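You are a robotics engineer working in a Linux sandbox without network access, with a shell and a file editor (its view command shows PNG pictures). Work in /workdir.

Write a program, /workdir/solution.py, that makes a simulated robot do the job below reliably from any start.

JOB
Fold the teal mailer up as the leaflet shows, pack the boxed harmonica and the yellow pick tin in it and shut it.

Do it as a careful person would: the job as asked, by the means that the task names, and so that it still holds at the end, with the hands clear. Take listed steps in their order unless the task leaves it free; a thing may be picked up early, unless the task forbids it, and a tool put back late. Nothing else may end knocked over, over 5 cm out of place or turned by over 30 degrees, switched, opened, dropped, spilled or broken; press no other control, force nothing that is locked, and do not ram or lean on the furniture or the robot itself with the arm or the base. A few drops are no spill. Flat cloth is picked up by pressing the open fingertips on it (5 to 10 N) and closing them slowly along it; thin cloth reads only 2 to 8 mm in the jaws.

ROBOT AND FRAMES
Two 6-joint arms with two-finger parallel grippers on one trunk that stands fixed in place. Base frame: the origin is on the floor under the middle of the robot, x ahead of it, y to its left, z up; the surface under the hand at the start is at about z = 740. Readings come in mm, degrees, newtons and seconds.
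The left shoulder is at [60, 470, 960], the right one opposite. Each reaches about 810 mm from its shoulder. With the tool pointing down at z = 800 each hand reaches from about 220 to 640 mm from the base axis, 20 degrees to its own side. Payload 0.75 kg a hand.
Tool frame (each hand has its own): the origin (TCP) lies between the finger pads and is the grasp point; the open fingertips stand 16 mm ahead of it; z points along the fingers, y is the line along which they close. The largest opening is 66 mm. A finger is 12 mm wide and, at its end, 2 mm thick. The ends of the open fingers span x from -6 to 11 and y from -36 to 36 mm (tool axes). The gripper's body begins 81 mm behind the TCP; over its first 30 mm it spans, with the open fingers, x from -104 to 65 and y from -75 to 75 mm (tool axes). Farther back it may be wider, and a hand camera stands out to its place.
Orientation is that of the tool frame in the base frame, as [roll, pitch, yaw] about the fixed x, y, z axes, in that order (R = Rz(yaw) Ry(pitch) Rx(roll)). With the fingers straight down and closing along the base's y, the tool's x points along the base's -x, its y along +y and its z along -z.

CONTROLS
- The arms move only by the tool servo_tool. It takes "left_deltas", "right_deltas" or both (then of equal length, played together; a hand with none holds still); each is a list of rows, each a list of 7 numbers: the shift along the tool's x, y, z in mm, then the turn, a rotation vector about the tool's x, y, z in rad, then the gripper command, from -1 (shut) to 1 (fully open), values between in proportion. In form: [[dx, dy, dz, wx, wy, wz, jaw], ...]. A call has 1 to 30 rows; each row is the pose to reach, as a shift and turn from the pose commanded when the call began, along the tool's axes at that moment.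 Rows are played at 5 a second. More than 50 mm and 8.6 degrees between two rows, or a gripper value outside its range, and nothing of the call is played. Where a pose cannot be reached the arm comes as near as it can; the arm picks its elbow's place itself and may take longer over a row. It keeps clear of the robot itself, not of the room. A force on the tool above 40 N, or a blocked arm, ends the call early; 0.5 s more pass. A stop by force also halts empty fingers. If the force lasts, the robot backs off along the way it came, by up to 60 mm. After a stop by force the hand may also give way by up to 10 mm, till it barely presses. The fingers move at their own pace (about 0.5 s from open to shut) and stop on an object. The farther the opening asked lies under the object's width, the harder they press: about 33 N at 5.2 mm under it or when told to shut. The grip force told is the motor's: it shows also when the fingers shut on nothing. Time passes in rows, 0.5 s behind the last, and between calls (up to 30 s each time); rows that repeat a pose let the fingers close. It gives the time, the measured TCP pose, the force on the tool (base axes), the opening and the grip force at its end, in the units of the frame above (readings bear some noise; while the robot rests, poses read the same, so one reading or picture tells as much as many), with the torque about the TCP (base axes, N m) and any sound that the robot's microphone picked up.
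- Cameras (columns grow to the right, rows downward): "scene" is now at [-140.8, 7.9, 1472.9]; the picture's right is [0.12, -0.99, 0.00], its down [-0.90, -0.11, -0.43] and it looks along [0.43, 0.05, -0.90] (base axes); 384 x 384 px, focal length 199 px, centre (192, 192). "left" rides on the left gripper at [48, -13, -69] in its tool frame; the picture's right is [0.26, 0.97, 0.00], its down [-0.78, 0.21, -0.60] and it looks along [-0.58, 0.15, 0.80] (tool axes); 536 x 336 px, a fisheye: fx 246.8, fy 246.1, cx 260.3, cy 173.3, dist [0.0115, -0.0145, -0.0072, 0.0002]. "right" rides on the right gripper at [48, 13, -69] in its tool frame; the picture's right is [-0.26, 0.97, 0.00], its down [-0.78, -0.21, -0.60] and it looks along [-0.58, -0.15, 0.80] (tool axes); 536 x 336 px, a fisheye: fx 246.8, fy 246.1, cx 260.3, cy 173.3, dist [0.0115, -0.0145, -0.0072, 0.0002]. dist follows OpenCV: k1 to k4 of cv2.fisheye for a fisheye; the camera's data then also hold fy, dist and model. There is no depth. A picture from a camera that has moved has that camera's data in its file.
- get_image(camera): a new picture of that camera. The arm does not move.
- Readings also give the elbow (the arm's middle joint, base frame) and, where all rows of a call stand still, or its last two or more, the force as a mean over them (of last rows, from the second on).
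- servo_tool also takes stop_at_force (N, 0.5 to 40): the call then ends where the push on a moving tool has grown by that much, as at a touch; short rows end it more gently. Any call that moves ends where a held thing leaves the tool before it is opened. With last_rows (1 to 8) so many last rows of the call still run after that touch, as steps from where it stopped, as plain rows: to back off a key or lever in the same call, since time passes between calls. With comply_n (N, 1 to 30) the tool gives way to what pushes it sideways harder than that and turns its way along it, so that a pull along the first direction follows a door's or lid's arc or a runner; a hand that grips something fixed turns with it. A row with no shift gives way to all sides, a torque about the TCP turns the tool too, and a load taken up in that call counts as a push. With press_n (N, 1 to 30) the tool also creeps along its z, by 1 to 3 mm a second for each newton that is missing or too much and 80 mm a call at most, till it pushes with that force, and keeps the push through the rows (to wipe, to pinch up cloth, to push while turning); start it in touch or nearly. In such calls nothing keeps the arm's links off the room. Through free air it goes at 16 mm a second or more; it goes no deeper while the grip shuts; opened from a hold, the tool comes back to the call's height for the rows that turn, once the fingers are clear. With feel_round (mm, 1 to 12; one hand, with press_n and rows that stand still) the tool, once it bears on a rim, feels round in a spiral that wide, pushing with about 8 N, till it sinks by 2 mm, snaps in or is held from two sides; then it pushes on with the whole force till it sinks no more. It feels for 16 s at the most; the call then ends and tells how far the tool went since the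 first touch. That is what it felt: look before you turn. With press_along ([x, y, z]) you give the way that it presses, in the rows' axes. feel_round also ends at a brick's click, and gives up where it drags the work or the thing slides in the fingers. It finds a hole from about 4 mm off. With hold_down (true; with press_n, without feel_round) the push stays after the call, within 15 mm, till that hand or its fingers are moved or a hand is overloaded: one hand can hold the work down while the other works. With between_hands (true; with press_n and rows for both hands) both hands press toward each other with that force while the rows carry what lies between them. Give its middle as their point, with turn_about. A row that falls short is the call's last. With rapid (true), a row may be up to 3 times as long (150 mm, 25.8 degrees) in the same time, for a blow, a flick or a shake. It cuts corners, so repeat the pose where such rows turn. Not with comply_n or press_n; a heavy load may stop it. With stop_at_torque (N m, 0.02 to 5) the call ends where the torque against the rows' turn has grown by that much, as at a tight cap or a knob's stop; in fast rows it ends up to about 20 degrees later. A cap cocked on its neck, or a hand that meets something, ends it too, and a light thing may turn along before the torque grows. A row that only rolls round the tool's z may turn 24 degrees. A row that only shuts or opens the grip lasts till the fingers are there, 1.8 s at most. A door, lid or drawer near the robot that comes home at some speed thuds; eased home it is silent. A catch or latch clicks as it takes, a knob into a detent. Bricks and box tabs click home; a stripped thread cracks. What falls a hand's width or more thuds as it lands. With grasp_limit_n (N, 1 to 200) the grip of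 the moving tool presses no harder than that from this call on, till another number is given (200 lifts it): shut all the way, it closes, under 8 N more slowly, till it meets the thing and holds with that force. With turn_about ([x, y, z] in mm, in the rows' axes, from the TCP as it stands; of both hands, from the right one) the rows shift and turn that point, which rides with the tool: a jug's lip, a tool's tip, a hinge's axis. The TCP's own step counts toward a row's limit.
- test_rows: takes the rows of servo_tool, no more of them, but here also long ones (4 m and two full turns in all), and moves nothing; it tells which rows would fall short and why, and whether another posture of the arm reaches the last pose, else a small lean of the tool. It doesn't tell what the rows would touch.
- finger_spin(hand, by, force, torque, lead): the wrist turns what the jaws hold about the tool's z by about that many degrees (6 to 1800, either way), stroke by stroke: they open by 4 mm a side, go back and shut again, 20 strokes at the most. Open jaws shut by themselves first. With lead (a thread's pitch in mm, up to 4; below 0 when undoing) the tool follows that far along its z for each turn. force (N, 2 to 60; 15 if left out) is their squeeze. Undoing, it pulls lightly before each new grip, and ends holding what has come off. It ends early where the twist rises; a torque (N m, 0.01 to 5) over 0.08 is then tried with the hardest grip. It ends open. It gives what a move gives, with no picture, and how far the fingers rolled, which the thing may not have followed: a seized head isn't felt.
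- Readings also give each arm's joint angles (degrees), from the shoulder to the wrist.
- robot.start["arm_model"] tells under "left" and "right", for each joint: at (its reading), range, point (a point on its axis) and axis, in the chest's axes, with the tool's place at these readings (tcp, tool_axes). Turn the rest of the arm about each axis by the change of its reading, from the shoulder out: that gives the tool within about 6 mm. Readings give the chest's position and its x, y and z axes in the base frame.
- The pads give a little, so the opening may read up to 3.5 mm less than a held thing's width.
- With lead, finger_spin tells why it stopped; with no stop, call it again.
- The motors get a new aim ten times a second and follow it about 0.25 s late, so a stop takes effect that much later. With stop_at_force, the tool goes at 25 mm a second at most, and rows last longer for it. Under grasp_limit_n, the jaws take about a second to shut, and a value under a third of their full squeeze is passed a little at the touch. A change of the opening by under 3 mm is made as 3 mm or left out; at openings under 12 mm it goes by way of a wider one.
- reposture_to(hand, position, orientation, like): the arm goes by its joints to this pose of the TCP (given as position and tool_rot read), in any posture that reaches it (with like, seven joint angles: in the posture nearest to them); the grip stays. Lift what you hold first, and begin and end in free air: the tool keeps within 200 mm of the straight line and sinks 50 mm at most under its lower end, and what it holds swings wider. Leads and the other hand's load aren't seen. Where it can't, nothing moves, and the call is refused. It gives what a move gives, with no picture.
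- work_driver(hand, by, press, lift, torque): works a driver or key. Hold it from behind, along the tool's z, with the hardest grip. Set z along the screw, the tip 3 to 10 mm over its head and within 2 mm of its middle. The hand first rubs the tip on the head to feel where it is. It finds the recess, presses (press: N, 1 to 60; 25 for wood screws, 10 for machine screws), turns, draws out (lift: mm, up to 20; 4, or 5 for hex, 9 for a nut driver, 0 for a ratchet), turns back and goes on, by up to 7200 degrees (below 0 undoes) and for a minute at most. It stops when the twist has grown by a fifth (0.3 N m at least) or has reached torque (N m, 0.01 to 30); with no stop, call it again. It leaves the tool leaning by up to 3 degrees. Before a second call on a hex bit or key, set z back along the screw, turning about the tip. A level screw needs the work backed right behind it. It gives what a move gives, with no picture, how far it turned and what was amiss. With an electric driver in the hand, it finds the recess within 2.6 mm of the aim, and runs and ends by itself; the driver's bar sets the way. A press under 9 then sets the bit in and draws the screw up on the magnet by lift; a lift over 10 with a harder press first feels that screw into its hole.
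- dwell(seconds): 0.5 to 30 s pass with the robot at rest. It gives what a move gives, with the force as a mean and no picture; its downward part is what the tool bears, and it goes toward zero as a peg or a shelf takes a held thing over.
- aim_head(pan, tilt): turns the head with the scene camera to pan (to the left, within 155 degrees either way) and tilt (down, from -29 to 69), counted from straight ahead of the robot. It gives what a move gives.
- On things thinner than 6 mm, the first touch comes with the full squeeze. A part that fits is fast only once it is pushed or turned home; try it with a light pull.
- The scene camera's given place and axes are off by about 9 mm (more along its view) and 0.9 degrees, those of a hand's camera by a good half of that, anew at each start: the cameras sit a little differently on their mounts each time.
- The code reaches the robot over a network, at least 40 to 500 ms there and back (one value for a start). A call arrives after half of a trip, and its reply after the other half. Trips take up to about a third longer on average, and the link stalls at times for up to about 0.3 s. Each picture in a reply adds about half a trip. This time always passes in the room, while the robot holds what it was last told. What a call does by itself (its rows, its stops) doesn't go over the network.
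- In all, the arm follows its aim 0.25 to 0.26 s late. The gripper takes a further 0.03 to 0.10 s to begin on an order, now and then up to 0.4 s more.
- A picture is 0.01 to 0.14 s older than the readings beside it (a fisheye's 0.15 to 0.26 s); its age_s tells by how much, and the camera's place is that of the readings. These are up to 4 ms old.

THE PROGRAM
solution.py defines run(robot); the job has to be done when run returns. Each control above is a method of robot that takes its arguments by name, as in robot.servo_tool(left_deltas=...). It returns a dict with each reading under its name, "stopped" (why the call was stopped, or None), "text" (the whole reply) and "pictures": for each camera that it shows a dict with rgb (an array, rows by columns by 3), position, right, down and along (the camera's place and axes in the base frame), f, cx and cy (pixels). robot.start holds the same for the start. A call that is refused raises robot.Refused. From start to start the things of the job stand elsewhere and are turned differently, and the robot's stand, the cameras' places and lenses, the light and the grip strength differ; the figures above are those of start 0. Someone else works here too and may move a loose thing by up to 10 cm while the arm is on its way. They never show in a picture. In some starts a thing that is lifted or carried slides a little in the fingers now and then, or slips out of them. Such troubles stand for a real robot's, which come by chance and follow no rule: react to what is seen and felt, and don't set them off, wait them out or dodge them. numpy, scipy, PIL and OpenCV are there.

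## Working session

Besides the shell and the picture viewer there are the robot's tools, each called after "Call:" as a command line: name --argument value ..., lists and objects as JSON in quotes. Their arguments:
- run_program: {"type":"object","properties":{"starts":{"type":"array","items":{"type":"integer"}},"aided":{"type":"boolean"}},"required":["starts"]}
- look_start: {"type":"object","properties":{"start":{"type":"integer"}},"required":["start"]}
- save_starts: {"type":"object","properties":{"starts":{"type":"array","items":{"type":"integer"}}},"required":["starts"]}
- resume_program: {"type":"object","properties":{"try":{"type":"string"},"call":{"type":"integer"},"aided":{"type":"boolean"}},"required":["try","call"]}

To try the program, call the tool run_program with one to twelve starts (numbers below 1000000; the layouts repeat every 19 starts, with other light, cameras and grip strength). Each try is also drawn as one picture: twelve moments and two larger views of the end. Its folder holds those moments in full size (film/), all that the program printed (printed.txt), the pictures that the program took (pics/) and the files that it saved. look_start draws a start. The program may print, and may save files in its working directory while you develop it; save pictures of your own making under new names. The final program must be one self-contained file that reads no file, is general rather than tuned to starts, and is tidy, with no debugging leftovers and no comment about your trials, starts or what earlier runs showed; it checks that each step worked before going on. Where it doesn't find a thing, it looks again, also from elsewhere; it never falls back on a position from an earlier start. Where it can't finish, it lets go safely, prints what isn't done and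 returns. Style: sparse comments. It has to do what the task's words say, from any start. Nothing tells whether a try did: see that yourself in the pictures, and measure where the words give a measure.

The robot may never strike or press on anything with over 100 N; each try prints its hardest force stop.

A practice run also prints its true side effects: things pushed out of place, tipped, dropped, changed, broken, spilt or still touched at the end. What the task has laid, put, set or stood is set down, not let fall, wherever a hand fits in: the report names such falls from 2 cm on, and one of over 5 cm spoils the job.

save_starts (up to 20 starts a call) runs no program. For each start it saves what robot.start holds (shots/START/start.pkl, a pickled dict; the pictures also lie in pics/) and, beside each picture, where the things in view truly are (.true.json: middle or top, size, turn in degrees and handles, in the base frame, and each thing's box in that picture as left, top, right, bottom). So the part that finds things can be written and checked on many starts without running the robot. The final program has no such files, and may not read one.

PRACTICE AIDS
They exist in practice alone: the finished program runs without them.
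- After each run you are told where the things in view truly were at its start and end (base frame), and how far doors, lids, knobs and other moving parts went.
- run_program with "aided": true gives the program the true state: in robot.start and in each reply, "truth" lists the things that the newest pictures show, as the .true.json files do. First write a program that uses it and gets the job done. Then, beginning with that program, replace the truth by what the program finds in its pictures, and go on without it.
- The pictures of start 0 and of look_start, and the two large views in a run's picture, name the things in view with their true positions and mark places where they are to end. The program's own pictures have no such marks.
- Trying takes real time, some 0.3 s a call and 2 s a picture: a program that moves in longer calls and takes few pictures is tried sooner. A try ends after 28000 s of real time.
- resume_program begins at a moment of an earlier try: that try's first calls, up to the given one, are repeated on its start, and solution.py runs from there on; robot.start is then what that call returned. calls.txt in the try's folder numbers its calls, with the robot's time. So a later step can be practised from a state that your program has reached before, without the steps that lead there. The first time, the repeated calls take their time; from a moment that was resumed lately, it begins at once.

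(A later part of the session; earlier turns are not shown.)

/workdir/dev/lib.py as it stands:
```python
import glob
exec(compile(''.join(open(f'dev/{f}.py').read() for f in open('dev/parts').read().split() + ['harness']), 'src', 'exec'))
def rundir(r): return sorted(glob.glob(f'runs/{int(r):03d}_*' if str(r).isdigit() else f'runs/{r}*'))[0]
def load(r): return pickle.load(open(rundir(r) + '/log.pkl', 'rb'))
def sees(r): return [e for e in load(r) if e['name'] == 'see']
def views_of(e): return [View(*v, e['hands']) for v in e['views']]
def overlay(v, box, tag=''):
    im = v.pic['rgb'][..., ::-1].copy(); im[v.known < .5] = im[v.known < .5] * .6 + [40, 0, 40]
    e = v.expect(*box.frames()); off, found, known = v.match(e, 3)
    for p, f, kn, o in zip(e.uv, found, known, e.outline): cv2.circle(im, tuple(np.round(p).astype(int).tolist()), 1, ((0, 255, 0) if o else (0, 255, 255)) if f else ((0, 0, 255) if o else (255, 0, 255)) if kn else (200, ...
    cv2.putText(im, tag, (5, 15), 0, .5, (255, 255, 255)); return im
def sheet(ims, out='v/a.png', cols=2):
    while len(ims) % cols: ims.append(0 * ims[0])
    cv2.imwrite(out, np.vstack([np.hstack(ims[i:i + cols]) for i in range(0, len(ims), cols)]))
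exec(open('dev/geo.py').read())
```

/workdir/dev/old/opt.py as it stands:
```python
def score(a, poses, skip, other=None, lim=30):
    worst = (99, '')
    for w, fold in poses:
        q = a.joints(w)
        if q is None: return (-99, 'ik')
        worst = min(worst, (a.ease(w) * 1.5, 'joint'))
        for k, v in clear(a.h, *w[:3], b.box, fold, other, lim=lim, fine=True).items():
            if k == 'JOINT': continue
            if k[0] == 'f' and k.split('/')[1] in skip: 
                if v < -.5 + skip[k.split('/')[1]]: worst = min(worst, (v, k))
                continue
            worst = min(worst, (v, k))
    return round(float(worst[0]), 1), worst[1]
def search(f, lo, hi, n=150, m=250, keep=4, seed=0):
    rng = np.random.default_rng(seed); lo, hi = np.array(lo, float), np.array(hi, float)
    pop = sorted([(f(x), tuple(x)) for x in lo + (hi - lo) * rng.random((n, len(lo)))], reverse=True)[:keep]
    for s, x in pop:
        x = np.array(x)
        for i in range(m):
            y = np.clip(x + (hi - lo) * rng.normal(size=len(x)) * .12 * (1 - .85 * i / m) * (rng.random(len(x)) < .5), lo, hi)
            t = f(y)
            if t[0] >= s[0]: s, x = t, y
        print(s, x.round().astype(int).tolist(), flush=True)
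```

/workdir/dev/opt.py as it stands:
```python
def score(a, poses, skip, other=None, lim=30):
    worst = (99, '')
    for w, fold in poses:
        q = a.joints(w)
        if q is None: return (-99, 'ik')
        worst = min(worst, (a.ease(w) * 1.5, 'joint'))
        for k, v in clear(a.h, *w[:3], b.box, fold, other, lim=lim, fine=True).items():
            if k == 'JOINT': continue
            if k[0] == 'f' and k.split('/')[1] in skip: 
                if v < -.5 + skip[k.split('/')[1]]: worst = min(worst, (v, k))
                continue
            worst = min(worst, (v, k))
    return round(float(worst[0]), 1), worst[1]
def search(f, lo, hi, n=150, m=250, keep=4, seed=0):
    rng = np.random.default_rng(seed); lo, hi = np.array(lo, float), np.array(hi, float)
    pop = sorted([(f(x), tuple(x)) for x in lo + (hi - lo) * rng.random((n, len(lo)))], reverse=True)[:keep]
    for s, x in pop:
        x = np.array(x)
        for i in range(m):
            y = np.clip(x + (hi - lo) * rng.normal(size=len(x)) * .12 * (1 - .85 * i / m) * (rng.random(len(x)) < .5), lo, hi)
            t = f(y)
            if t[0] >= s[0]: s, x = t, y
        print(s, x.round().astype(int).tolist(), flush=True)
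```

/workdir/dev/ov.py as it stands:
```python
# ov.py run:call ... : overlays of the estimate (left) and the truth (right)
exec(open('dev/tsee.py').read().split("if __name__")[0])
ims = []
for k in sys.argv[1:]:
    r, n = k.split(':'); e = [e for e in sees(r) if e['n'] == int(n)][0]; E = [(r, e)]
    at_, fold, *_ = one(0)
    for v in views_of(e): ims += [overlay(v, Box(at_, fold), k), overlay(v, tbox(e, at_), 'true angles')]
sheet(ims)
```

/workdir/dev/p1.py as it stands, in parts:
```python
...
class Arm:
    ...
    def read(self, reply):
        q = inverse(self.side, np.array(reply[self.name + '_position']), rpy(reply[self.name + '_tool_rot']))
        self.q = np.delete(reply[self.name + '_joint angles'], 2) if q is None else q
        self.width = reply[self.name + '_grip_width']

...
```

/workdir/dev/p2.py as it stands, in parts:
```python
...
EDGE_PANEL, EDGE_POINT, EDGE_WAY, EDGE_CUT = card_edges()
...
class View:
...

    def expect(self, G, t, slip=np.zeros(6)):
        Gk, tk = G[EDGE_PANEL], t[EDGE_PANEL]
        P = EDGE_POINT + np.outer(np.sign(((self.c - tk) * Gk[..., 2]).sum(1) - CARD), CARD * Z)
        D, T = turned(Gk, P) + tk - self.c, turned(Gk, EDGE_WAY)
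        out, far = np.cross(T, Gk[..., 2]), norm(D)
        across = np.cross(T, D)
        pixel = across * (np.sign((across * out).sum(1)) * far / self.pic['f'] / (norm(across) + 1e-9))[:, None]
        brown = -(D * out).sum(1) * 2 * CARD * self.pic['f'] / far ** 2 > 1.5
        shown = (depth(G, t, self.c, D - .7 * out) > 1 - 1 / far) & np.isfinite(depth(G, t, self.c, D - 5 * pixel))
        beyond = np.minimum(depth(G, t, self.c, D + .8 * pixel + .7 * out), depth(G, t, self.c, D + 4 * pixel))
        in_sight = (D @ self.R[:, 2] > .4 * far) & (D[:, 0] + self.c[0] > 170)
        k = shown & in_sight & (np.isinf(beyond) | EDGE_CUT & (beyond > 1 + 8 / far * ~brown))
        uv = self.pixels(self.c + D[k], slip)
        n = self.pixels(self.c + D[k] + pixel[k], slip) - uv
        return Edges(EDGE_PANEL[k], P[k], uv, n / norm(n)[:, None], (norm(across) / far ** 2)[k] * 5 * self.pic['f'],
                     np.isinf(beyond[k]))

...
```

```bash
cd /workdir && awk '/== 5/,/== 7/' runs/055_start3/trace.txt | grep -v ' pic [a-z]*$' | grep -E 'roll_side|see|right_back|==' | cut -c1-200 | sed 's/TEXT/ /; s/stops so far[^]]*//'
```

```text
== 5 raise, roll and lock the right side wall (after call 206)
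   # see 1 far16 157/157 391,40,-18 jump -1,2,0 err 7,-4,0 *B=69(69)
212 right_back:1162 r17:140,-151,152 e-2,0,1 w0.0
213 right_back:1163 r4:112,-104,107 e-4,1,3 w0.0
215 right_back:1164 r15:57,-106,119 e0,-1,-1 w0.0 B=91
216 right_back:1165 r6:134,-145,144 e-1,-1,-1 w0.0 B=84
   # see 1 far16 174/177 391,40,-18 jump 0,0,0 err 7,-4,0 *B=84(84)
   # see 1 far16 186/196 391,40,-17 jump 0,0,1 err 7,-4,0 Rfe=81(86) *Ro=46(46)
229 roll_side:1197 r18:-4,-205,105 e1,2,2 w49.9 box=385/44/-17/1/0
230 roll_side:1198 r3:-2,-193,60 e3,4,1 w49.9
233 roll_side:1199 r30:-5,-69,57 w42.9 Rbe=90 Rfe=90 Ri=10 Ro=90 Rt=86 box=385/44/-17/0/0
234 roll_side:1199 r6:-4,-72,34 e1,2,8 w33.5 Ri=54 Rt=91
235 roll_side:1203 l1:-53,20,38 e-1,0,0 w2.0
236 roll_side:1205 r4:-7,-82,33 e-2,2,4 w20.7 B=85 Ri=69 Ro=89 Rt=93 box=380/40/-18/1/0
237 roll_side:1205 r4:-6,-83,35 e-1,2,5 w17.2 Ri=81 Rt=85 box=381/40/-17/2/1
238 roll_side:1207 r8:-3,-83,38 e2,1,7 w8.6 F=91 Ri=110 Ro=90 Rt=70 box=384/42/-17/3/2
239 roll_side:1208 r11:-9,-87,20 e-4,-2,-11 w9.0 B=88 F=90 Ri=99 Rt=82 box=380/40/-18/1/0   ['heard: click, click']
240 roll_side:1211 r8:-5,-85,25 e0,0,0 w24.6 Ri=98 box=381/41/-18/1/0
241 roll_side:1212 r6:-5,-85,79 e0,-1,-1 w24.6
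242 roll_side:1213 r4:-3,-84,75 e2,-1,1 w0.0
246 roll_side:1215 r9:-5,-83,67 e0,1,2 w0.0 Ri=87 Rt=93 box=381/42/-18/1/0
247 roll_side:1216 r7:-4,-113,97 e1,0,2 w0.0
   # see 1 far16 172/175 388,37,-18 jump -3,-2,-1 err 7,-5,0
== 6 raise, roll and lock the left side wall (after call 249)
   # see 2 far16 381/390 389,39,-18 jump 1,2,0 err 7,-3,0
   # see 1 far0 95/108 388,38,-18 jump -1,-1,0 err 6,-4,0
   # see 1 far16 136/172 393,-35,18 jump 1,3,0 err 7,-1,0 *B=88(88)
   # see 1 far16 173/208 393,-37,18 jump 0,-2,-1 err 8,-2,0 Lfe=81(86) Lbe=83(90) *Lo=45(46)
275 roll_side:1197 l18:-4,205,104 e1,-2,1 w49.9
276 roll_side:1198 l3:-4,195,61 e1,-2,1 w49.9
278 roll_side:1199 l30:-2,71,56 w42.9 Lfe=90 Li=9 Lo=90 Lt=87
279 roll_side:1199 l6:-2,72,34 e3,-3,8 w33.1 Li=42 Lt=99
280 roll_side:1203 r1:-56,-20,38 e-1,0,0 w2.0 box=385/-35/18/1/0
281 roll_side:1205 l4:-4,81,33 e1,-4,4 w20.7 Li=61 box=382/-33/18/1/0   ['stopped in row 3 (left hand): the held thing left the tool; the commanded pose is now the measured one']
282 roll_side:1205 l2:-4,81,33 e1,-4,4 w20.7 box=383/-33/18/1/0
283 roll_side:1205 l4:-4,82,33 e1,-3,3 w19.5 Li=63 Lo=89 Lt=98 box=383/-32/18/1/0
284 roll_side:1207 l8:-4,82,34 e1,-2,3 w19.1 Li=65 Lt=96
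285 roll_side:1208 l11:-5,82,28 e0,-2,-3 w21.4 box=382/-32/18/1/0
286 roll_side:1207 l13:-3,84,31 e2,-1,0 w14.8 Li=96 Lt=75 box=383/-32/18/2/1
287 roll_side:1208 l12:-9,87,13 e-4,2,-18 w17.2 Li=96 box=379/-30/19/1/0
288 roll_side:1207 l14:-5,90,21 e0,5,-10 w8.2 Li=111 Lo=90 Lt=69 box=382/-29/18/6/3
289 roll_side:1208 l14:-12,93,6 e-7,8,-25 w9.4 B=89 Li=100 Lt=81 box=377/-28/20/2/1   ['heard: click, click']
290 roll_side:1211 l11:-5,86,19 e0,1,-6 w24.6 Li=99 box=380/-30/19/2/1
291 roll_side:1212 l6:-4,84,75 e1,0,-5 w24.6
292 roll_side:1213 l4:-4,82,74 e1,-1,0 w0.0
295 roll_side:1215 l9:-8,83,62 e-3,0,-3 w0.0 Li=86 Lt=94 box=380/-31/20/1/1
296 roll_side:1216 l7:-6,114,92 e-1,1,-3 w0.0 Lt=93 box=379/-30/19/1/1
   # see 1 far16 144/164 387,-31,19 jump -6,6,1 err 7,-1,0
== 7 bend the tuck flap (after call 298)
```

```bash
cd /workdir && ls runs | tr '\n' ' '; echo; for f in $(grep -l -i click runs/*/trace.txt runs/*/printed.txt 2>/dev/null); do echo "$f $(grep -c -i 'click' $f)"; done
```

```text
002_start3 003_start4 004_start4 005_start3 006_start4 007_start4 008_start4 009_start4 010_start4 011_start4 012_start4 013_start4 014_start4 015_start4 016_start4 017_start4 018_start4 018_start5 018_start6 019_start4 020_start4 021_start4 022_start4 023_start4 024_start4 025_start4 026_start4 027_start4 028_start4 029_start4 030_start4 031_start4 032_start4 033_start4 034_start4 035_start4 036_start4 037_start4 038_start4 039_start4 040_start4 041_start4 042_start4 043_start4 044_start4 045_start4 046_start4 047_start4 048_start10 048_start2 048_start3 049_start10 050_start4 051_start4 052_start4 053_start4 054_start10 054_start4 055_start14 055_start3 056_start3 057_start3 
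runs/054_start10/trace.txt 2
runs/055_start14/trace.txt 1
runs/055_start3/trace.txt 2
runs/043_start4/printed.txt 1
runs/047_start4/printed.txt 1
runs/049_start10/printed.txt 1
runs/055_start14/printed.txt 1
```

```bash
cd /workdir && for r in 029 030 031 032 033 034 035 036 037 038 039 040 041 042 043; do echo "--- $r $(wc -l < runs/${r}_start4/printed.txt) $(head -c 300 runs/${r}_start4/printed.txt | head -2 | cut -c1-150)"; done; awk '/== 5/,/== 7/' runs/054_start10/trace.txt | grep -v ' pic [a-z]*$' | grep -E 'roll_side|right_back|==' | cut -c1-170 | sed 's/TEXT/ /; s/stops so far[^]]*//' | head -60
```

```text
--- 029 25 44 hold l:[26 -4  5] e[ 2.2 -1.   1.4] w65.8 box=(311.8, -8.3, 0.0, 33.0, 0.0)
47 in r:[-80 -30  11] e[2.1 0.4 0.7] w66.1 box=(311.8, -8.3, 0.0, 33.0, 0.0)
--- 030 11 44 hold l:[27 -3  5] e[ 2.8 -0.4  1.2] w65.5 box=(311.8, -9.3, 0.0, 33.0, 0.0)
48 in [ 2.1 -0.3  0.6] 0.0 0.0 (311.0, -14.0, 741.0, 33.0, 0) [ 1.  5. -2.]
--- 031 10 alpha 30.054219633700377
14 2.5 2.6,0.8,1.5/0.6 2.3,0.5,7.9/6.9 2.1,0.8,14.4/12.9
--- 032 27 44 hold l:[27 -4  5] e[ 2.5 -0.5  1.2] w65.8 box=(311.8, -9.3, 0.0, 33.0, 0.0)
47 in r:[-77 -29  12] e[3.  1.3 1.7] w66.1 box=(313.8, -6.3, 0.0, 33.0, 0.0)
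--- 033 13 44 hold l:[26 -4  5] e[ 2.5 -1.   1.2] w65.8 box=(311.8, -8.3, 0.0, 33.0, 0.0)
48 touch [-1.  -0.3  0.5] 0.0 -0.0 (311.0, -13.0, 741.0, 33.0, 0) [-13.  -1.  10.] [ 2.6 -1.   1.2]
--- 034 18 44 hold l:[26 -3  5] e[ 2.4 -0.4  1.3] w65.8 box=(311.8, -8.3, 0.0, 33.0, 0.0)
47 in r:[-78 -29  12] e[2.6 1.1 1.6] w66.1 box=(312.8, -7.3, 0.0, 33.0, 0.0)
--- 035 46 37 notch l:[125  95   3] e[7.1 7.5 0.3] w0.0 r:[121 -94   3] e[ 3.4 -6.  -0.3] w0.0 box=(335.8, 11.7, 1.0, 9.0, 0.0)
38 moved l:[121  90   3] e[ 3.   0.3 -0.1] w0.0 r:[119 -94   5] e[ 1.5 -4.3  2. ] w0.0 box=(333.8, -23.3, 1.0, 42.0, 0.0)
--- 036 17 70 up l:[90 87 60] e[  3.5 -13.1  12.1] w65.8 F=86.8 Lbe=2.4 Rfe=-14.3 box=(337.8, -25.3, 1.0, 43.0, 0.0)
76 up l:[89 88 59] e[  2.5 -12.4  11.1] w65.8 F=86.8 Lbe=51.6 box=(337.8, -25.3, 1.0, 43.0, 0.0)
--- 037 20 100 grasp r:[-55 -20  39] e[0.9 0.4 0.9] w1.7 B=84.4 F=89.3 Lfe=-14.3 Rbe=-9.4 Rfe=-14.3 box=(385.8, -6.3, 1.0, 3.0, 0.0)
103 held r:[-56 -20  38] e[-0.2 -0.4  0.2] w1.7 B=83.1 F=89.5 Lfe=-14.3 Rbe=-9.4 Rfe=-14.3 box=(381.8, -0.3, 1.0, 0.0, 0.0)
--- 038 17 100 grasp r:[-53 -19  39] e[0.4 0.9 1.4] w1.7 B=84.3 F=89.4 Lfe=-14.3 Rbe=-9.4 Rfe=-14.3 box=(385.8, -5.3, 1.0, 4.0, 0.0)
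103 held r:[-54 -20  38] e[-0.3  0.   0.3] w1.7 B=83.1 F=89.6 Lfe=-14.3 Rbe=-9.4 Rfe=-14.3 box=(388.8, 15.7, 1.0, -15.0, 0.0)
--- 039 26 100 grasp r:[-53 -19  39] e[0.2 1.  1.3] w1.7 B=84.2 F=89.5 Lfe=-14.3 Rbe=-9.4 Rfe=-14.3 box=(385.8, -5.3, 1.0, 4.0, 0.0)
104 held r:[-55 -20  39] e[-1.2 -0.2  0.8] w1.7 B=82.8 F=89.5 Lfe=-14.3 Rbe=-9.4 Rfe=-14.3 box=(387.8, 14.7, 1.0, -15.0, 0.0)
--- 040 27 180 held l:[-54  20  37] e[-0.6  0.3 -0.5] w1.7 B=73.4 F=90.0 Lbe=81.5 Lfe=94.7 Rbe=82.6 Rfe=94.5 box=(391.8, 38.7, 1.0, -18.0, 0.0) boxed =(427.0, 41
182 tipped l:[-55  25  48] e[-1.2 -0.5 -0.1] w1.7 Lo=6.1 box=(390.8, 39.7, 13.0, -18.0, 7.0)
--- 041 44 184 upright r:[  57 -105  120] e[ 0.5 -0.  -0.6] w0.0 B=92.6 F=90.0 Lbe=81.5 Lfe=94.6 Rbe=82.6 Rfe=94.5 box=(392.8, 38.7, 1.0, -18.0, 0.0) boxed =(427
185 off r:[ 125 -143  150] e[-0.6  1.4 -0. ] w0.0 B=85.3
--- 042 8 TEXT 211 ['stopped in row 4 (right hand): the held thing left the tool; the commanded pose is now the measured one']
212 20 r:[ -1 -79  31] e[ 4.3  5.4 11.3] w16.8 B=84.4 F=90.0 Lbe=81.5 Lfe=94.6 Lo=0.8 Rbe=89.3 Rfe=89.4 Ri=81.6 Ro=88.9 Rt=84.6 box=(394.8, 40.7, 1.0,
--- 043 11 220 over r:[ -3 -84 103] e[2.4 0.8 2.9] w0.0 B=84.2 F=89.3 Lbe=81.5 Lfe=94.5 Lo=0.7 Ri=102.4 Ro=89.7 Rt=76.7 box=(395.8, 40.7, 1.0, -18.0, 0.0) boxed 
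222 near r:[ -4 -84  72] e[ 1.   0.5 -0.1] w0.0 
== 5 raise, roll and lock the right side wall (after call 351)
357 right_back:1144 r17:137,-150,154 e-1,1,1 w0.0
358 right_back:1145 r4:110,-103,110 e-2,2,3 w0.0 box=388/42/-18/1/0
362 right_back:1146 r14:59,-105,118 e2,0,-2 w0.0 B=92
363 right_back:1147 r6:130,-144,144 e0,0,-3 w0.0 B=84
376 roll_side:1179 r17:-5,-207,101 e0,-1,-1 w50.0
377 roll_side:1180 r3:-6,-196,60 e-1,1,0 w50.0
378 roll_side:1181 r30:-4,-71,56 w42.1 B=83 Rbe=92 Ri=9 Ro=91 Rt=86 box=389/43/-17/0/0
379 roll_side:1181 r6:-3,-72,32 e2,2,6 w33.2 Rbe=90 Ri=54 Rt=91 box=389/43/-17/1/0
380 roll_side:1185 l1:-54,21,38 e0,2,0 w1.9 Rfe=96 box=389/43/-17/0/0
381 roll_side:1187 r4:-5,-83,30 e0,2,1 w23.5 B=84 Rbe=89 Rfe=89 Ri=69 Ro=89 Rt=93 box=386/41/-17/1/0
382 roll_side:1187 r4:-2,-83,33 e3,1,3 w16.2 Ri=87 Rt=81 box=388/41/-16/2/1
383 roll_side:1189 r8:0,-86,34 e5,-1,3 w8.4 F=89 Ri=105 Rt=76 box=390/41/-16/2/1
384 roll_side:1190 r11:-7,-90,16 e-2,-5,-15 w9.2 B=88 Ri=99 Rt=81 box=386/39/-17/1/1   ['heard: click, click']
385 roll_side:1193 r8:-3,-85,24 e2,0,-1 w24.3 box=386/39/-17/1/0
386 roll_side:1194 r6:-5,-84,78 e0,-1,-2 w24.3
387 roll_side:1195 r4:-3,-84,76 e2,0,2 w0.0
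389 roll_side:1197 r9:-7,-83,62 e-2,1,-3 w0.0 Ri=88 Rt=91 box=386/39/-17/1/1
390 roll_side:1198 r7:-4,-113,94 e1,0,-1 w0.0 box=386/39/-18/1/1
== 6 raise, roll and lock the left side wall (after call 392)
424 roll_side:1179 l18:-4,205,103 e1,-2,0 w50.0
425 roll_side:1180 l3:-3,196,60 e2,-1,0 w50.0
426 roll_side:1181 l30:-1,72,56 w44.3 Lbe=90 Lfe=90 Li=9 Lo=90 Lt=85 box=388/-39/18/0/0
427 roll_side:1181 l6:-2,74,32 e3,0,6 w31.1 Li=46 Lt=99
428 roll_side:1185 r1:-50,-19,39 e0,-1,1 w1.9 box=388/-40/18/1/0
429 roll_side:1187 l4:-2,83,30 e3,-2,1 w20.0 Li=66 Lo=89 Lt=96 box=387/-37/18/1/0
430 roll_side:1187 l4:-1,83,32 e4,-2,2 w18.9 Li=71 Lt=92 box=388/-36/18/2/1
431 roll_side:1189 l8:-1,84,33 e4,-1,2 w18.1 Li=76 Lt=88 box=388/-36/18/3/1
432 roll_side:1190 l11:-3,85,26 e2,0,-5 w19.7 Li=78 Lt=87 box=387/-36/19/1/0
433 roll_side:1189 l13:0,88,29 e5,3,-2 w8.4 Li=108 Lt=72 box=390/-37/18/2/1
434 roll_side:1190 l12:-9,95,6 e-4,10,-25 w9.5 B=89 Li=99 Lo=90 Lt=81 box=382/-32/19/1/0   ['heard: click, click']
435 roll_side:1193 l9:-3,86,24 e2,1,-1 w24.3 box=385/-33/19/2/1
436 roll_side:1194 l6:-5,83,79 e0,0,-1 w24.3 box=386/-34/18/2/1
437 roll_side:1195 l4:-4,82,76 e1,-1,2 w0.0 box=386/-34/19/2/1
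439 roll_side:1197 l9:-4,85,61 e1,1,-4 w0.0 Li=87 Lt=94 box=386/-35/19/1/0
440 roll_side:1198 l7:-5,113,94 e0,-1,-1 w0.0 Li=86 box=387/-35/19/1/0
== 7 bend the tuck flap (after call 442)
```

```bash
cd /workdir && for r in 054_start4 054_start10 055_start3 055_start14; do echo $r; awk '/== 2/,/== 5/' runs/$r/trace.txt | grep -E '^[0-9].* (B|lid)=|==' | sed -E 's/^([0-9]+ [a-z_]+):[0-9]+ .* (B=[-0-9]+).*( lid=[-0-9]+).*/\1 \2\3/; s/^([0-9]+ [a-z_]+):[0-9]+ .* (B=[-0-9]+).*/\1 \2/; s/^([0-9]+ [a-z_]+):[0-9]+ .* (lid=[-0-9]+).*/\1 \2/; s/\(after.*//' | head -32 | tr '\n' ';'; echo; done; grep -n -B3 -A8 '77/111' runs/055_start3/trace.txt | cut -c1-200 | head -24
```

```text
054_start4

054_start10
== 2 raise the back wall ;106 raise_back B=55;107 raise_back B=86;108 raise_back B=143;109 raise_back B=146;110 raise_back B=89;112 raise_back B=84;== 3 fold the left ears in ;126 grasp B=82;127 take B=81;134 fold_ear B=73;135 fold_ear B=71;== 4 fold the right ears in ;174 fold_ear B=70;== 5 raise, roll and lock the right side wall ;
055_start3
== 2 raise the back wall ;98 raise_back B=54;99 raise_back B=86;100 raise_back B=143;101 raise_back B=146;102 raise_back B=91;104 raise_back B=84;== 3 fold the left ears in ;118 grasp B=83;119 take B=82;129 fold_ear B=70;130 fold_ear B=69;== 4 fold the right ears in ;189 fold_ear B=68;== 5 raise, roll and lock the right side wall ;
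055_start14
== 2 raise the back wall ;102 raise_back B=57;103 raise_back B=86;104 raise_back B=143;105 raise_back B=146;106 raise_back B=90;108 raise_back B=84;== 3 fold the left ears in ;121 grasp B=82;122 take B=82;129 fold_ear B=72;== 4 fold the right ears in ;205 fold_ear B=75;210 fold_ear B=81;227 fold_ear B=76;231 fold_ear B=79;273 fold_ear B=61;277 fold_ear B=64;== 5 raise, roll and lock the right side wall ;
177-   # see 2 far16 509/518 392,19,-15 jump -2,1,0 err 8,-2,0
178-154 hover:907 l11:-54,58,98 e2,1,1 w33.9
179-155 hover:908 pic left
180:   # see 1 far0 77/111 393,19,-15 jump 1,0,0 err 9,-2,0
181-   # see 1 far48 87/135 392,19,-15 jump 1,0,1 err 8,-2,0
182-   # see 1 far48 81/113 393,18,-15 jump 1,-1,0 err 9,-3,0 *F=86(87) *Lfe=79(81) *Rfe=-13(-14) *B=67(69) *Lbe=84(85) *Rbe=-9(-8)
183-   # see 1 far125 87/135 392,19,-15 jump 1,0,1 err 8,-2,0
184-   # see 1 far125 81/114 393,18,-15 jump 1,-1,0 err 9,-3,0 *F=86(87) *Lfe=79(81) *Rfe=-14(-14) *B=67(69) *Lbe=84(85) *Rbe=-9(-8)
185-   # TROUBLE the mailer does not look as it should
186-156 retreat:1466 l3:-52,57,98 e2,0,0 w56.2
187-157 retreat:1469 l1:-53,68,112 e1,0,-2 w56.2
188-158 retreat:1469 l1:-55,77,127 e0,0,-2 w56.2
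```

```bash
cd /workdir && cat dev/tsee.py; python3 dev/ov.py 055_start3:155 055_start3:248
```

```text
# tsee.py runs... : re-runs the vision on logged looks; prints those that are off
exec(open('dev/lib.py').read())
import os
from multiprocessing import Pool
exec(os.environ.get('SET', ''))
def tbox(e, at):
    bx = Box(at, e['prior'].fold); bx.fold.update({LONG[k]: v for k, v in e['T'].items() if k in LONG and LONG[k] in e['loose']}); return bx
def one(i):
    r, e = E[i]; V = views_of(e); box = copy.deepcopy(e['prior']); t = time.time()
    f, s = fit_box(box, V, e['loose'], e['names'], e['far'])
    err = {SN[k]: (round(box.fold[k]), round(e['T'][SN[k]]), round(e['prior'].fold[k])) for k in e['loose'] if SN[k] in e['T'] and abs(box.fold[k] - e['T'][SN[k]]) > 4.5}
    return box.at, box.fold, f, s, err, time.time() - t
if __name__ == '__main__':
    E = [(r, e) for r in sys.argv[1:] for e in sees(r) if e['first'] and 'box' in e['T']]
    cv2.setNumThreads(1)
    res = Pool(2).map(one, range(len(E))); ims = []; bad = 0
    for (r, e), (at_, fold, f, s, err, t) in zip(E, res):
        d = at_ - e['T']['box'][:3] - np.median([x[0] - y[1]['T']['box'][:3] for x, y in zip(res, E) if y[0] == r], 0)
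        if err or f < max(30, .75 * s) or abs(d * [1, 1, 2]).max() > 4:
            bad += 1; print(r, e['n'], len(e['views']), f'{f:.0f}/{s:.0f}', fmt(d), err)
    print(bad, 'of', len(E), 'time', np.mean([x[-1] for x in res]).round(1))Traceback (most recent call last):
  File "/workdir/dev/ov.py", line 5, in <module>
    r, n = k.split(':'); e = [e for e in sees(r) if e['n'] == int(n)][0]; E = [(r, e)]
                             ~~~~~~~~~~~~~~~~~~~~~~~~~~~~~~~~~~~~~~~~^^^
IndexError: list index out of range
```

View /workdir/v/a.png

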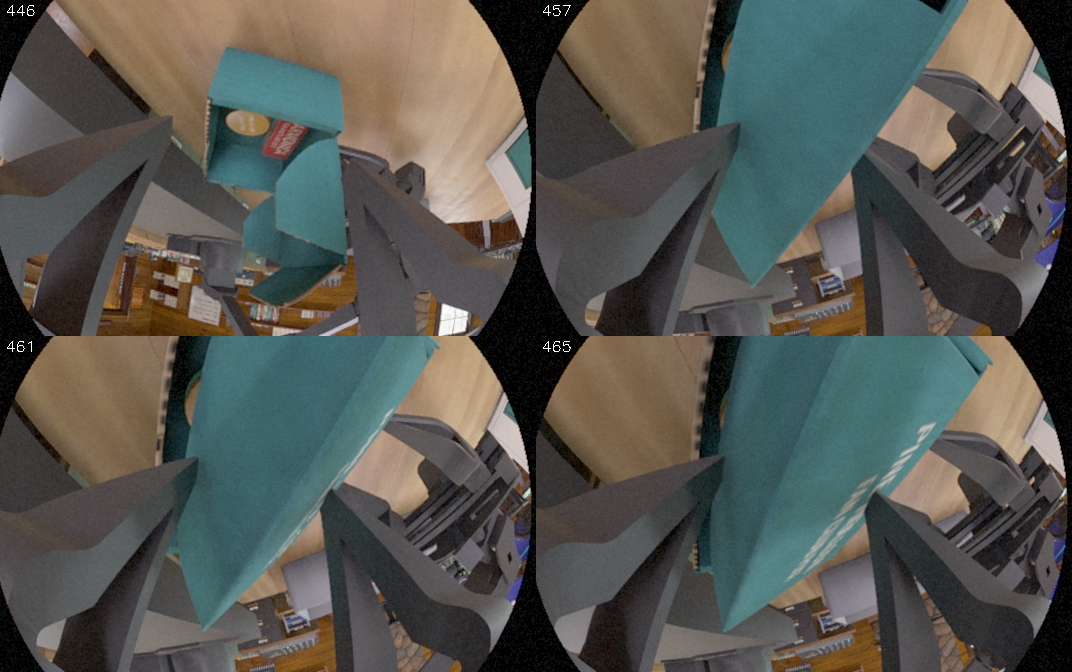

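```bash
cd /workdir && python3 dev/ov.py 055_start3:155 055_start3:272; grep -h '# see' runs/055_start*/trace.txt runs/056*/trace.txt | awk '{split($5,a,"/"); r=a[1]/a[2]; if (r<0.85) print $3,$4,$5,r}' | sort | uniq | tr '\n' ';'
```

```text
1 far0 109/129 0.844961;1 far0 113/139 0.81295;1 far0 45/91 0.494505;1 far0 50/64 0.78125;1 far0 51/62 0.822581;1 far0 63/92 0.684783;1 far0 70/87 0.804598;1 far0 75/93 0.806452;1 far0 77/111 0.693694;1 far0 78/109 0.715596;1 far0 80/112 0.714286;1 far0 82/110 0.745455;1 far0 83/100 0.83;1 far0 87/123 0.707317;1 far125 42/83 0.506024;1 far125 42/92 0.456522;1 far125 67/83 0.807229;1 far125 81/114 0.710526;1 far125 87/135 0.644444;1 far16 136/172 0.790698;1 far16 173/208 0.831731;1 far48 42/92 0.456522;1 far48 44/97 0.453608;1 far48 64/93 0.688172;1 far48 73/105 0.695238;1 far48 73/91 0.802198;1 far48 75/106 0.707547;1 far48 80/120 0.666667;1 far48 81/113 0.716814;1 far48 87/135 0.644444;2 far16 202/340 0.594118;Traceback (most recent call last):
  File "/workdir/dev/ov.py", line 5, in <module>
    r, n = k.split(':'); e = [e for e in sees(r) if e['n'] == int(n)][0]; E = [(r, e)]
                             ~~~~~~~~~~~~~~~~~~~~~~~~~~~~~~~~~~~~~~~~^^^
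IndexError: list index out of range
```

```bash
cd /workdir && python3 - <<'EOF'
exec(open('dev/lib.py').read())
for r in ('055_start3','055_start14'):
    print(r, [(e['n'], e['far'], round(e['found']), round(e['sought'])) for e in sees(r) if e['first'] and e['found'] < .82 * e['sought']])
EOF
```

```text
055_start3 [(46, 0, 113, 139), (155, 0, 77, 111), (175, 0, 82, 110), (264, 16, 136, 172)]
055_start14 [(118, 0, 87, 123), (438, 0, 63, 92)]
```

```bash
cd /workdir && python3 dev/ov.py 055_start3:155 055_start14:438 055_start3:264
```

```text
(no output)
```

View /workdir/v/a.png

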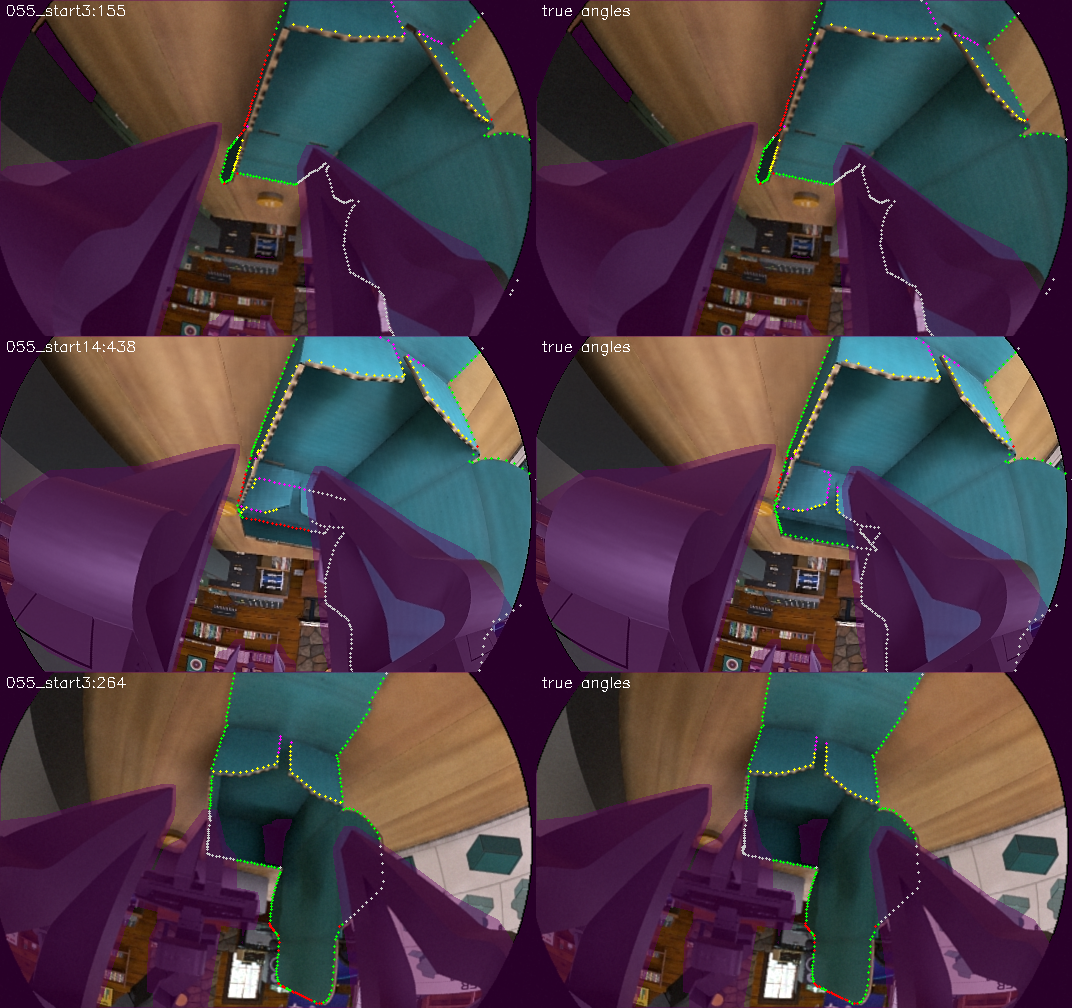

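```bash
cd /workdir && python3 - <<'EOF'
s = open('dev/p2.py').read()
s = s.replace("""        k = shown & in_sight & (np.isinf(beyond) | EDGE_CUT & (beyond > 1 + 8 / far * ~brown))
""", """        facing = abs((D * Gk[..., 2]).sum(1)) > .15 * far
        k = shown & in_sight & np.where(np.isinf(beyond), facing, EDGE_CUT & (beyond > 1 + 8 / far * ~brown))
""")
s = s.replace("""    def expect(self, G, t, slip=np.zeros(6)):
""", """    def expect(self, G, t, slip=np.zeros(6)):
        \"\"\"The edges that should show if the panels have the turns G and the shifts t.\"\"\"
""")
open('dev/p2.py', 'w').write(s)
EOF
time python3 dev/tsee.py 055_start3 055_start14 056 057
```

```text
055_start3 91 1 127/130 1,1,0 {'Lfe': (-8, -14, -10)}
055_start3 114 1 58/65 -1,-3,0 {'Rfe': (-7, -14, -7)}
055_start3 125 1 138/141 1,0,0 {'Rfe': (-7, -14, -7)}
055_start3 147 1 165/170 1,1,0 {'Rfe': (-7, -14, -7)}
055_start3 170 2 525/534 0,0,0 {'Lfe': (75, 81, 79)}
055_start3 173 2 518/529 0,0,0 {'Lfe': (75, 81, 75)}
055_start3 228 1 131/135 0,-2,0 {'Rfe': (81, 86, 79)}
055_start3 274 1 94/128 1,0,0 {'Lfe': (81, 86, 79), 'Lbe': (83, 90, 83)}
055_start3 353 1 31/31 1,-7,0 {}
055_start3 464 2 217/247 0,1,0 {'tuck': (88, 51, 90)}
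055_start3 509 2 210/239 0,-1,-1 {'tuck': (89, 52, 90)}
055_start3 527 2 236/238 -1,0,-1 {'Lw': (89, 94, 89)}
055_start3 532 1 93/96 1,0,0 {'Lw': (89, 94, 89)}
055_start3 553 2 213/244 0,0,0 {'tuck': (89, 50, 90), 'Lw': (89, 94, 89)}
055_start3 598 2 217/247 0,-1,-1 {'tuck': (89, 51, 90)}
055_start3 621 1 108/111 1,0,0 {'Lw': (90, 94, 90)}
055_start3 642 2 212/247 0,0,0 {'lid': (49, 54, 90), 'tuck': (87, 50, 90), 'Lw': (89, 94, 90)}
055_start14 90 1 117/119 2,-1,1 {'Lfe': (-7, -13, -10)}
055_start14 95 1 115/118 2,-1,1 {'Lfe': (-5, -13, -7)}
055_start14 184 2 512/530 0,1,0 {'Rfe': (-2, -13, -12)}
055_start14 187 2 512/529 1,0,0 {'Rfe': (-2, -13, -2)}
055_start14 189 1 50/54 1,0,0 {'Rfe': (-2, -13, -2)}
055_start14 235 1 127/127 -1,0,0 {'Lbe': (91, 85, 90)}
055_start14 254 2 504/510 0,-1,1 {'Rfe': (78, 85, 81), 'Rbe': (47, 51, 50)}
055_start14 257 2 517/524 0,0,1 {'Rfe': (78, 85, 78)}
055_start14 259 1 54/58 0,-1,0 {'Rfe': (79, 85, 78)}
055_start14 293 1 143/143 -1,0,0 {'Lbe': (90, 85, 89)}
055_start14 301 1 135/145 0,1,0 {'Lbe': (90, 85, 90)}
055_start14 309 1 168/169 -1,0,0 {'Lbe': (90, 85, 90)}
055_start14 321 1 161/162 0,0,0 {'Lbe': (90, 85, 90), 'Rt': (9, 0, 12)}
055_start14 393 2 336/355 -1,2,0 {'Rfe': (72, 90, 90), 'Rbe': (66, 82, 90), 'Ro': (88, 52, 90), 'Rt': (88, 38, 90), 'Ri': (96, 68, 90)}
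055_start14 396 2 339/356 -1,2,0 {'Rfe': (71, 90, 72), 'Rbe': (67, 82, 66), 'Ro': (88, 52, 88), 'Rt': (88, 38, 88), 'Ri': (96, 68, 96)}
055_start14 398 1 46/51 0,2,1 {'Rfe': (71, 90, 71), 'Rbe': (66, 82, 66), 'Ro': (79, 52, 88), 'Rt': (85, 38, 88), 'Ri': (95, 68, 96)}
055_start14 408 1 139/154 1,0,0 {'Rfe': (74, 90, 71), 'Rbe': (68, 82, 66), 'Ro': (78, 52, 79), 'Rt': (85, 38, 85), 'Ri': (95, 68, 95)}
055_start14 433 2 353/377 0,2,0 {'Rfe': (79, 93, 90), 'Rbe': (71, 83, 90), 'Rt': (73, 57, 90), 'Ri': (91, 34, 90)}
055_start14 436 2 368/383 0,2,0 {'Rfe': (80, 93, 80), 'Rbe': (72, 83, 72), 'Rt': (62, 57, 64), 'Ri': (82, 34, 82)}
055_start14 438 1 31/51 1,-1,0 {'Rfe': (81, 93, 80), 'Rbe': (72, 83, 72), 'Rt': (63, 57, 62), 'Ri': (82, 34, 82)}
055_start14 452 1 157/167 1,1,0 {'Ro': (60, 52, 61), 'Rt': (3, 55, 2), 'Ri': (85, 32, 84)}
055_start14 472 2 373/382 0,2,0 {'Rfe': (67, 93, 92), 'Rt': (9, 55, 3), 'Ri': (78, 32, 85)}
055_start14 475 2 365/375 0,2,0 {'Rfe': (67, 93, 66), 'Rt': (5, 55, 5), 'Ri': (82, 32, 82)}
055_start14 477 1 50/54 1,-2,0 {'Rfe': (67, 93, 67), 'Rt': (4, 55, 5), 'Ri': (81, 32, 82)}
055_start14 490 1 118/127 -1,2,0 {'Rfe': (71, 93, 67), 'Rt': (3, 55, 3), 'Ri': (81, 32, 81)}
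055_start14 496 1 146/148 -1,0,0 {'Rfe': (74, 93, 71), 'Rt': (4, 55, 2), 'Ri': (81, 32, 79)}
056 457 1 39/42 -5,-12,1 {}
056 461 1 16/35 0,2,0 {}
056 465 1 7/9 3,-2,2 {}
056 514 2 204/296 -11,7,0 {'F': (81, 91, 90), 'B': (78, 90, 92), 'lid': (46, 34, 36)}
056 551 1 34/51 -2,2,0 {}
056 579 1 30/46 -1,3,0 {}
49 of 143 time 0.4
real	0m32.694s
user	1m2.369s
sys	0m0.788s
```

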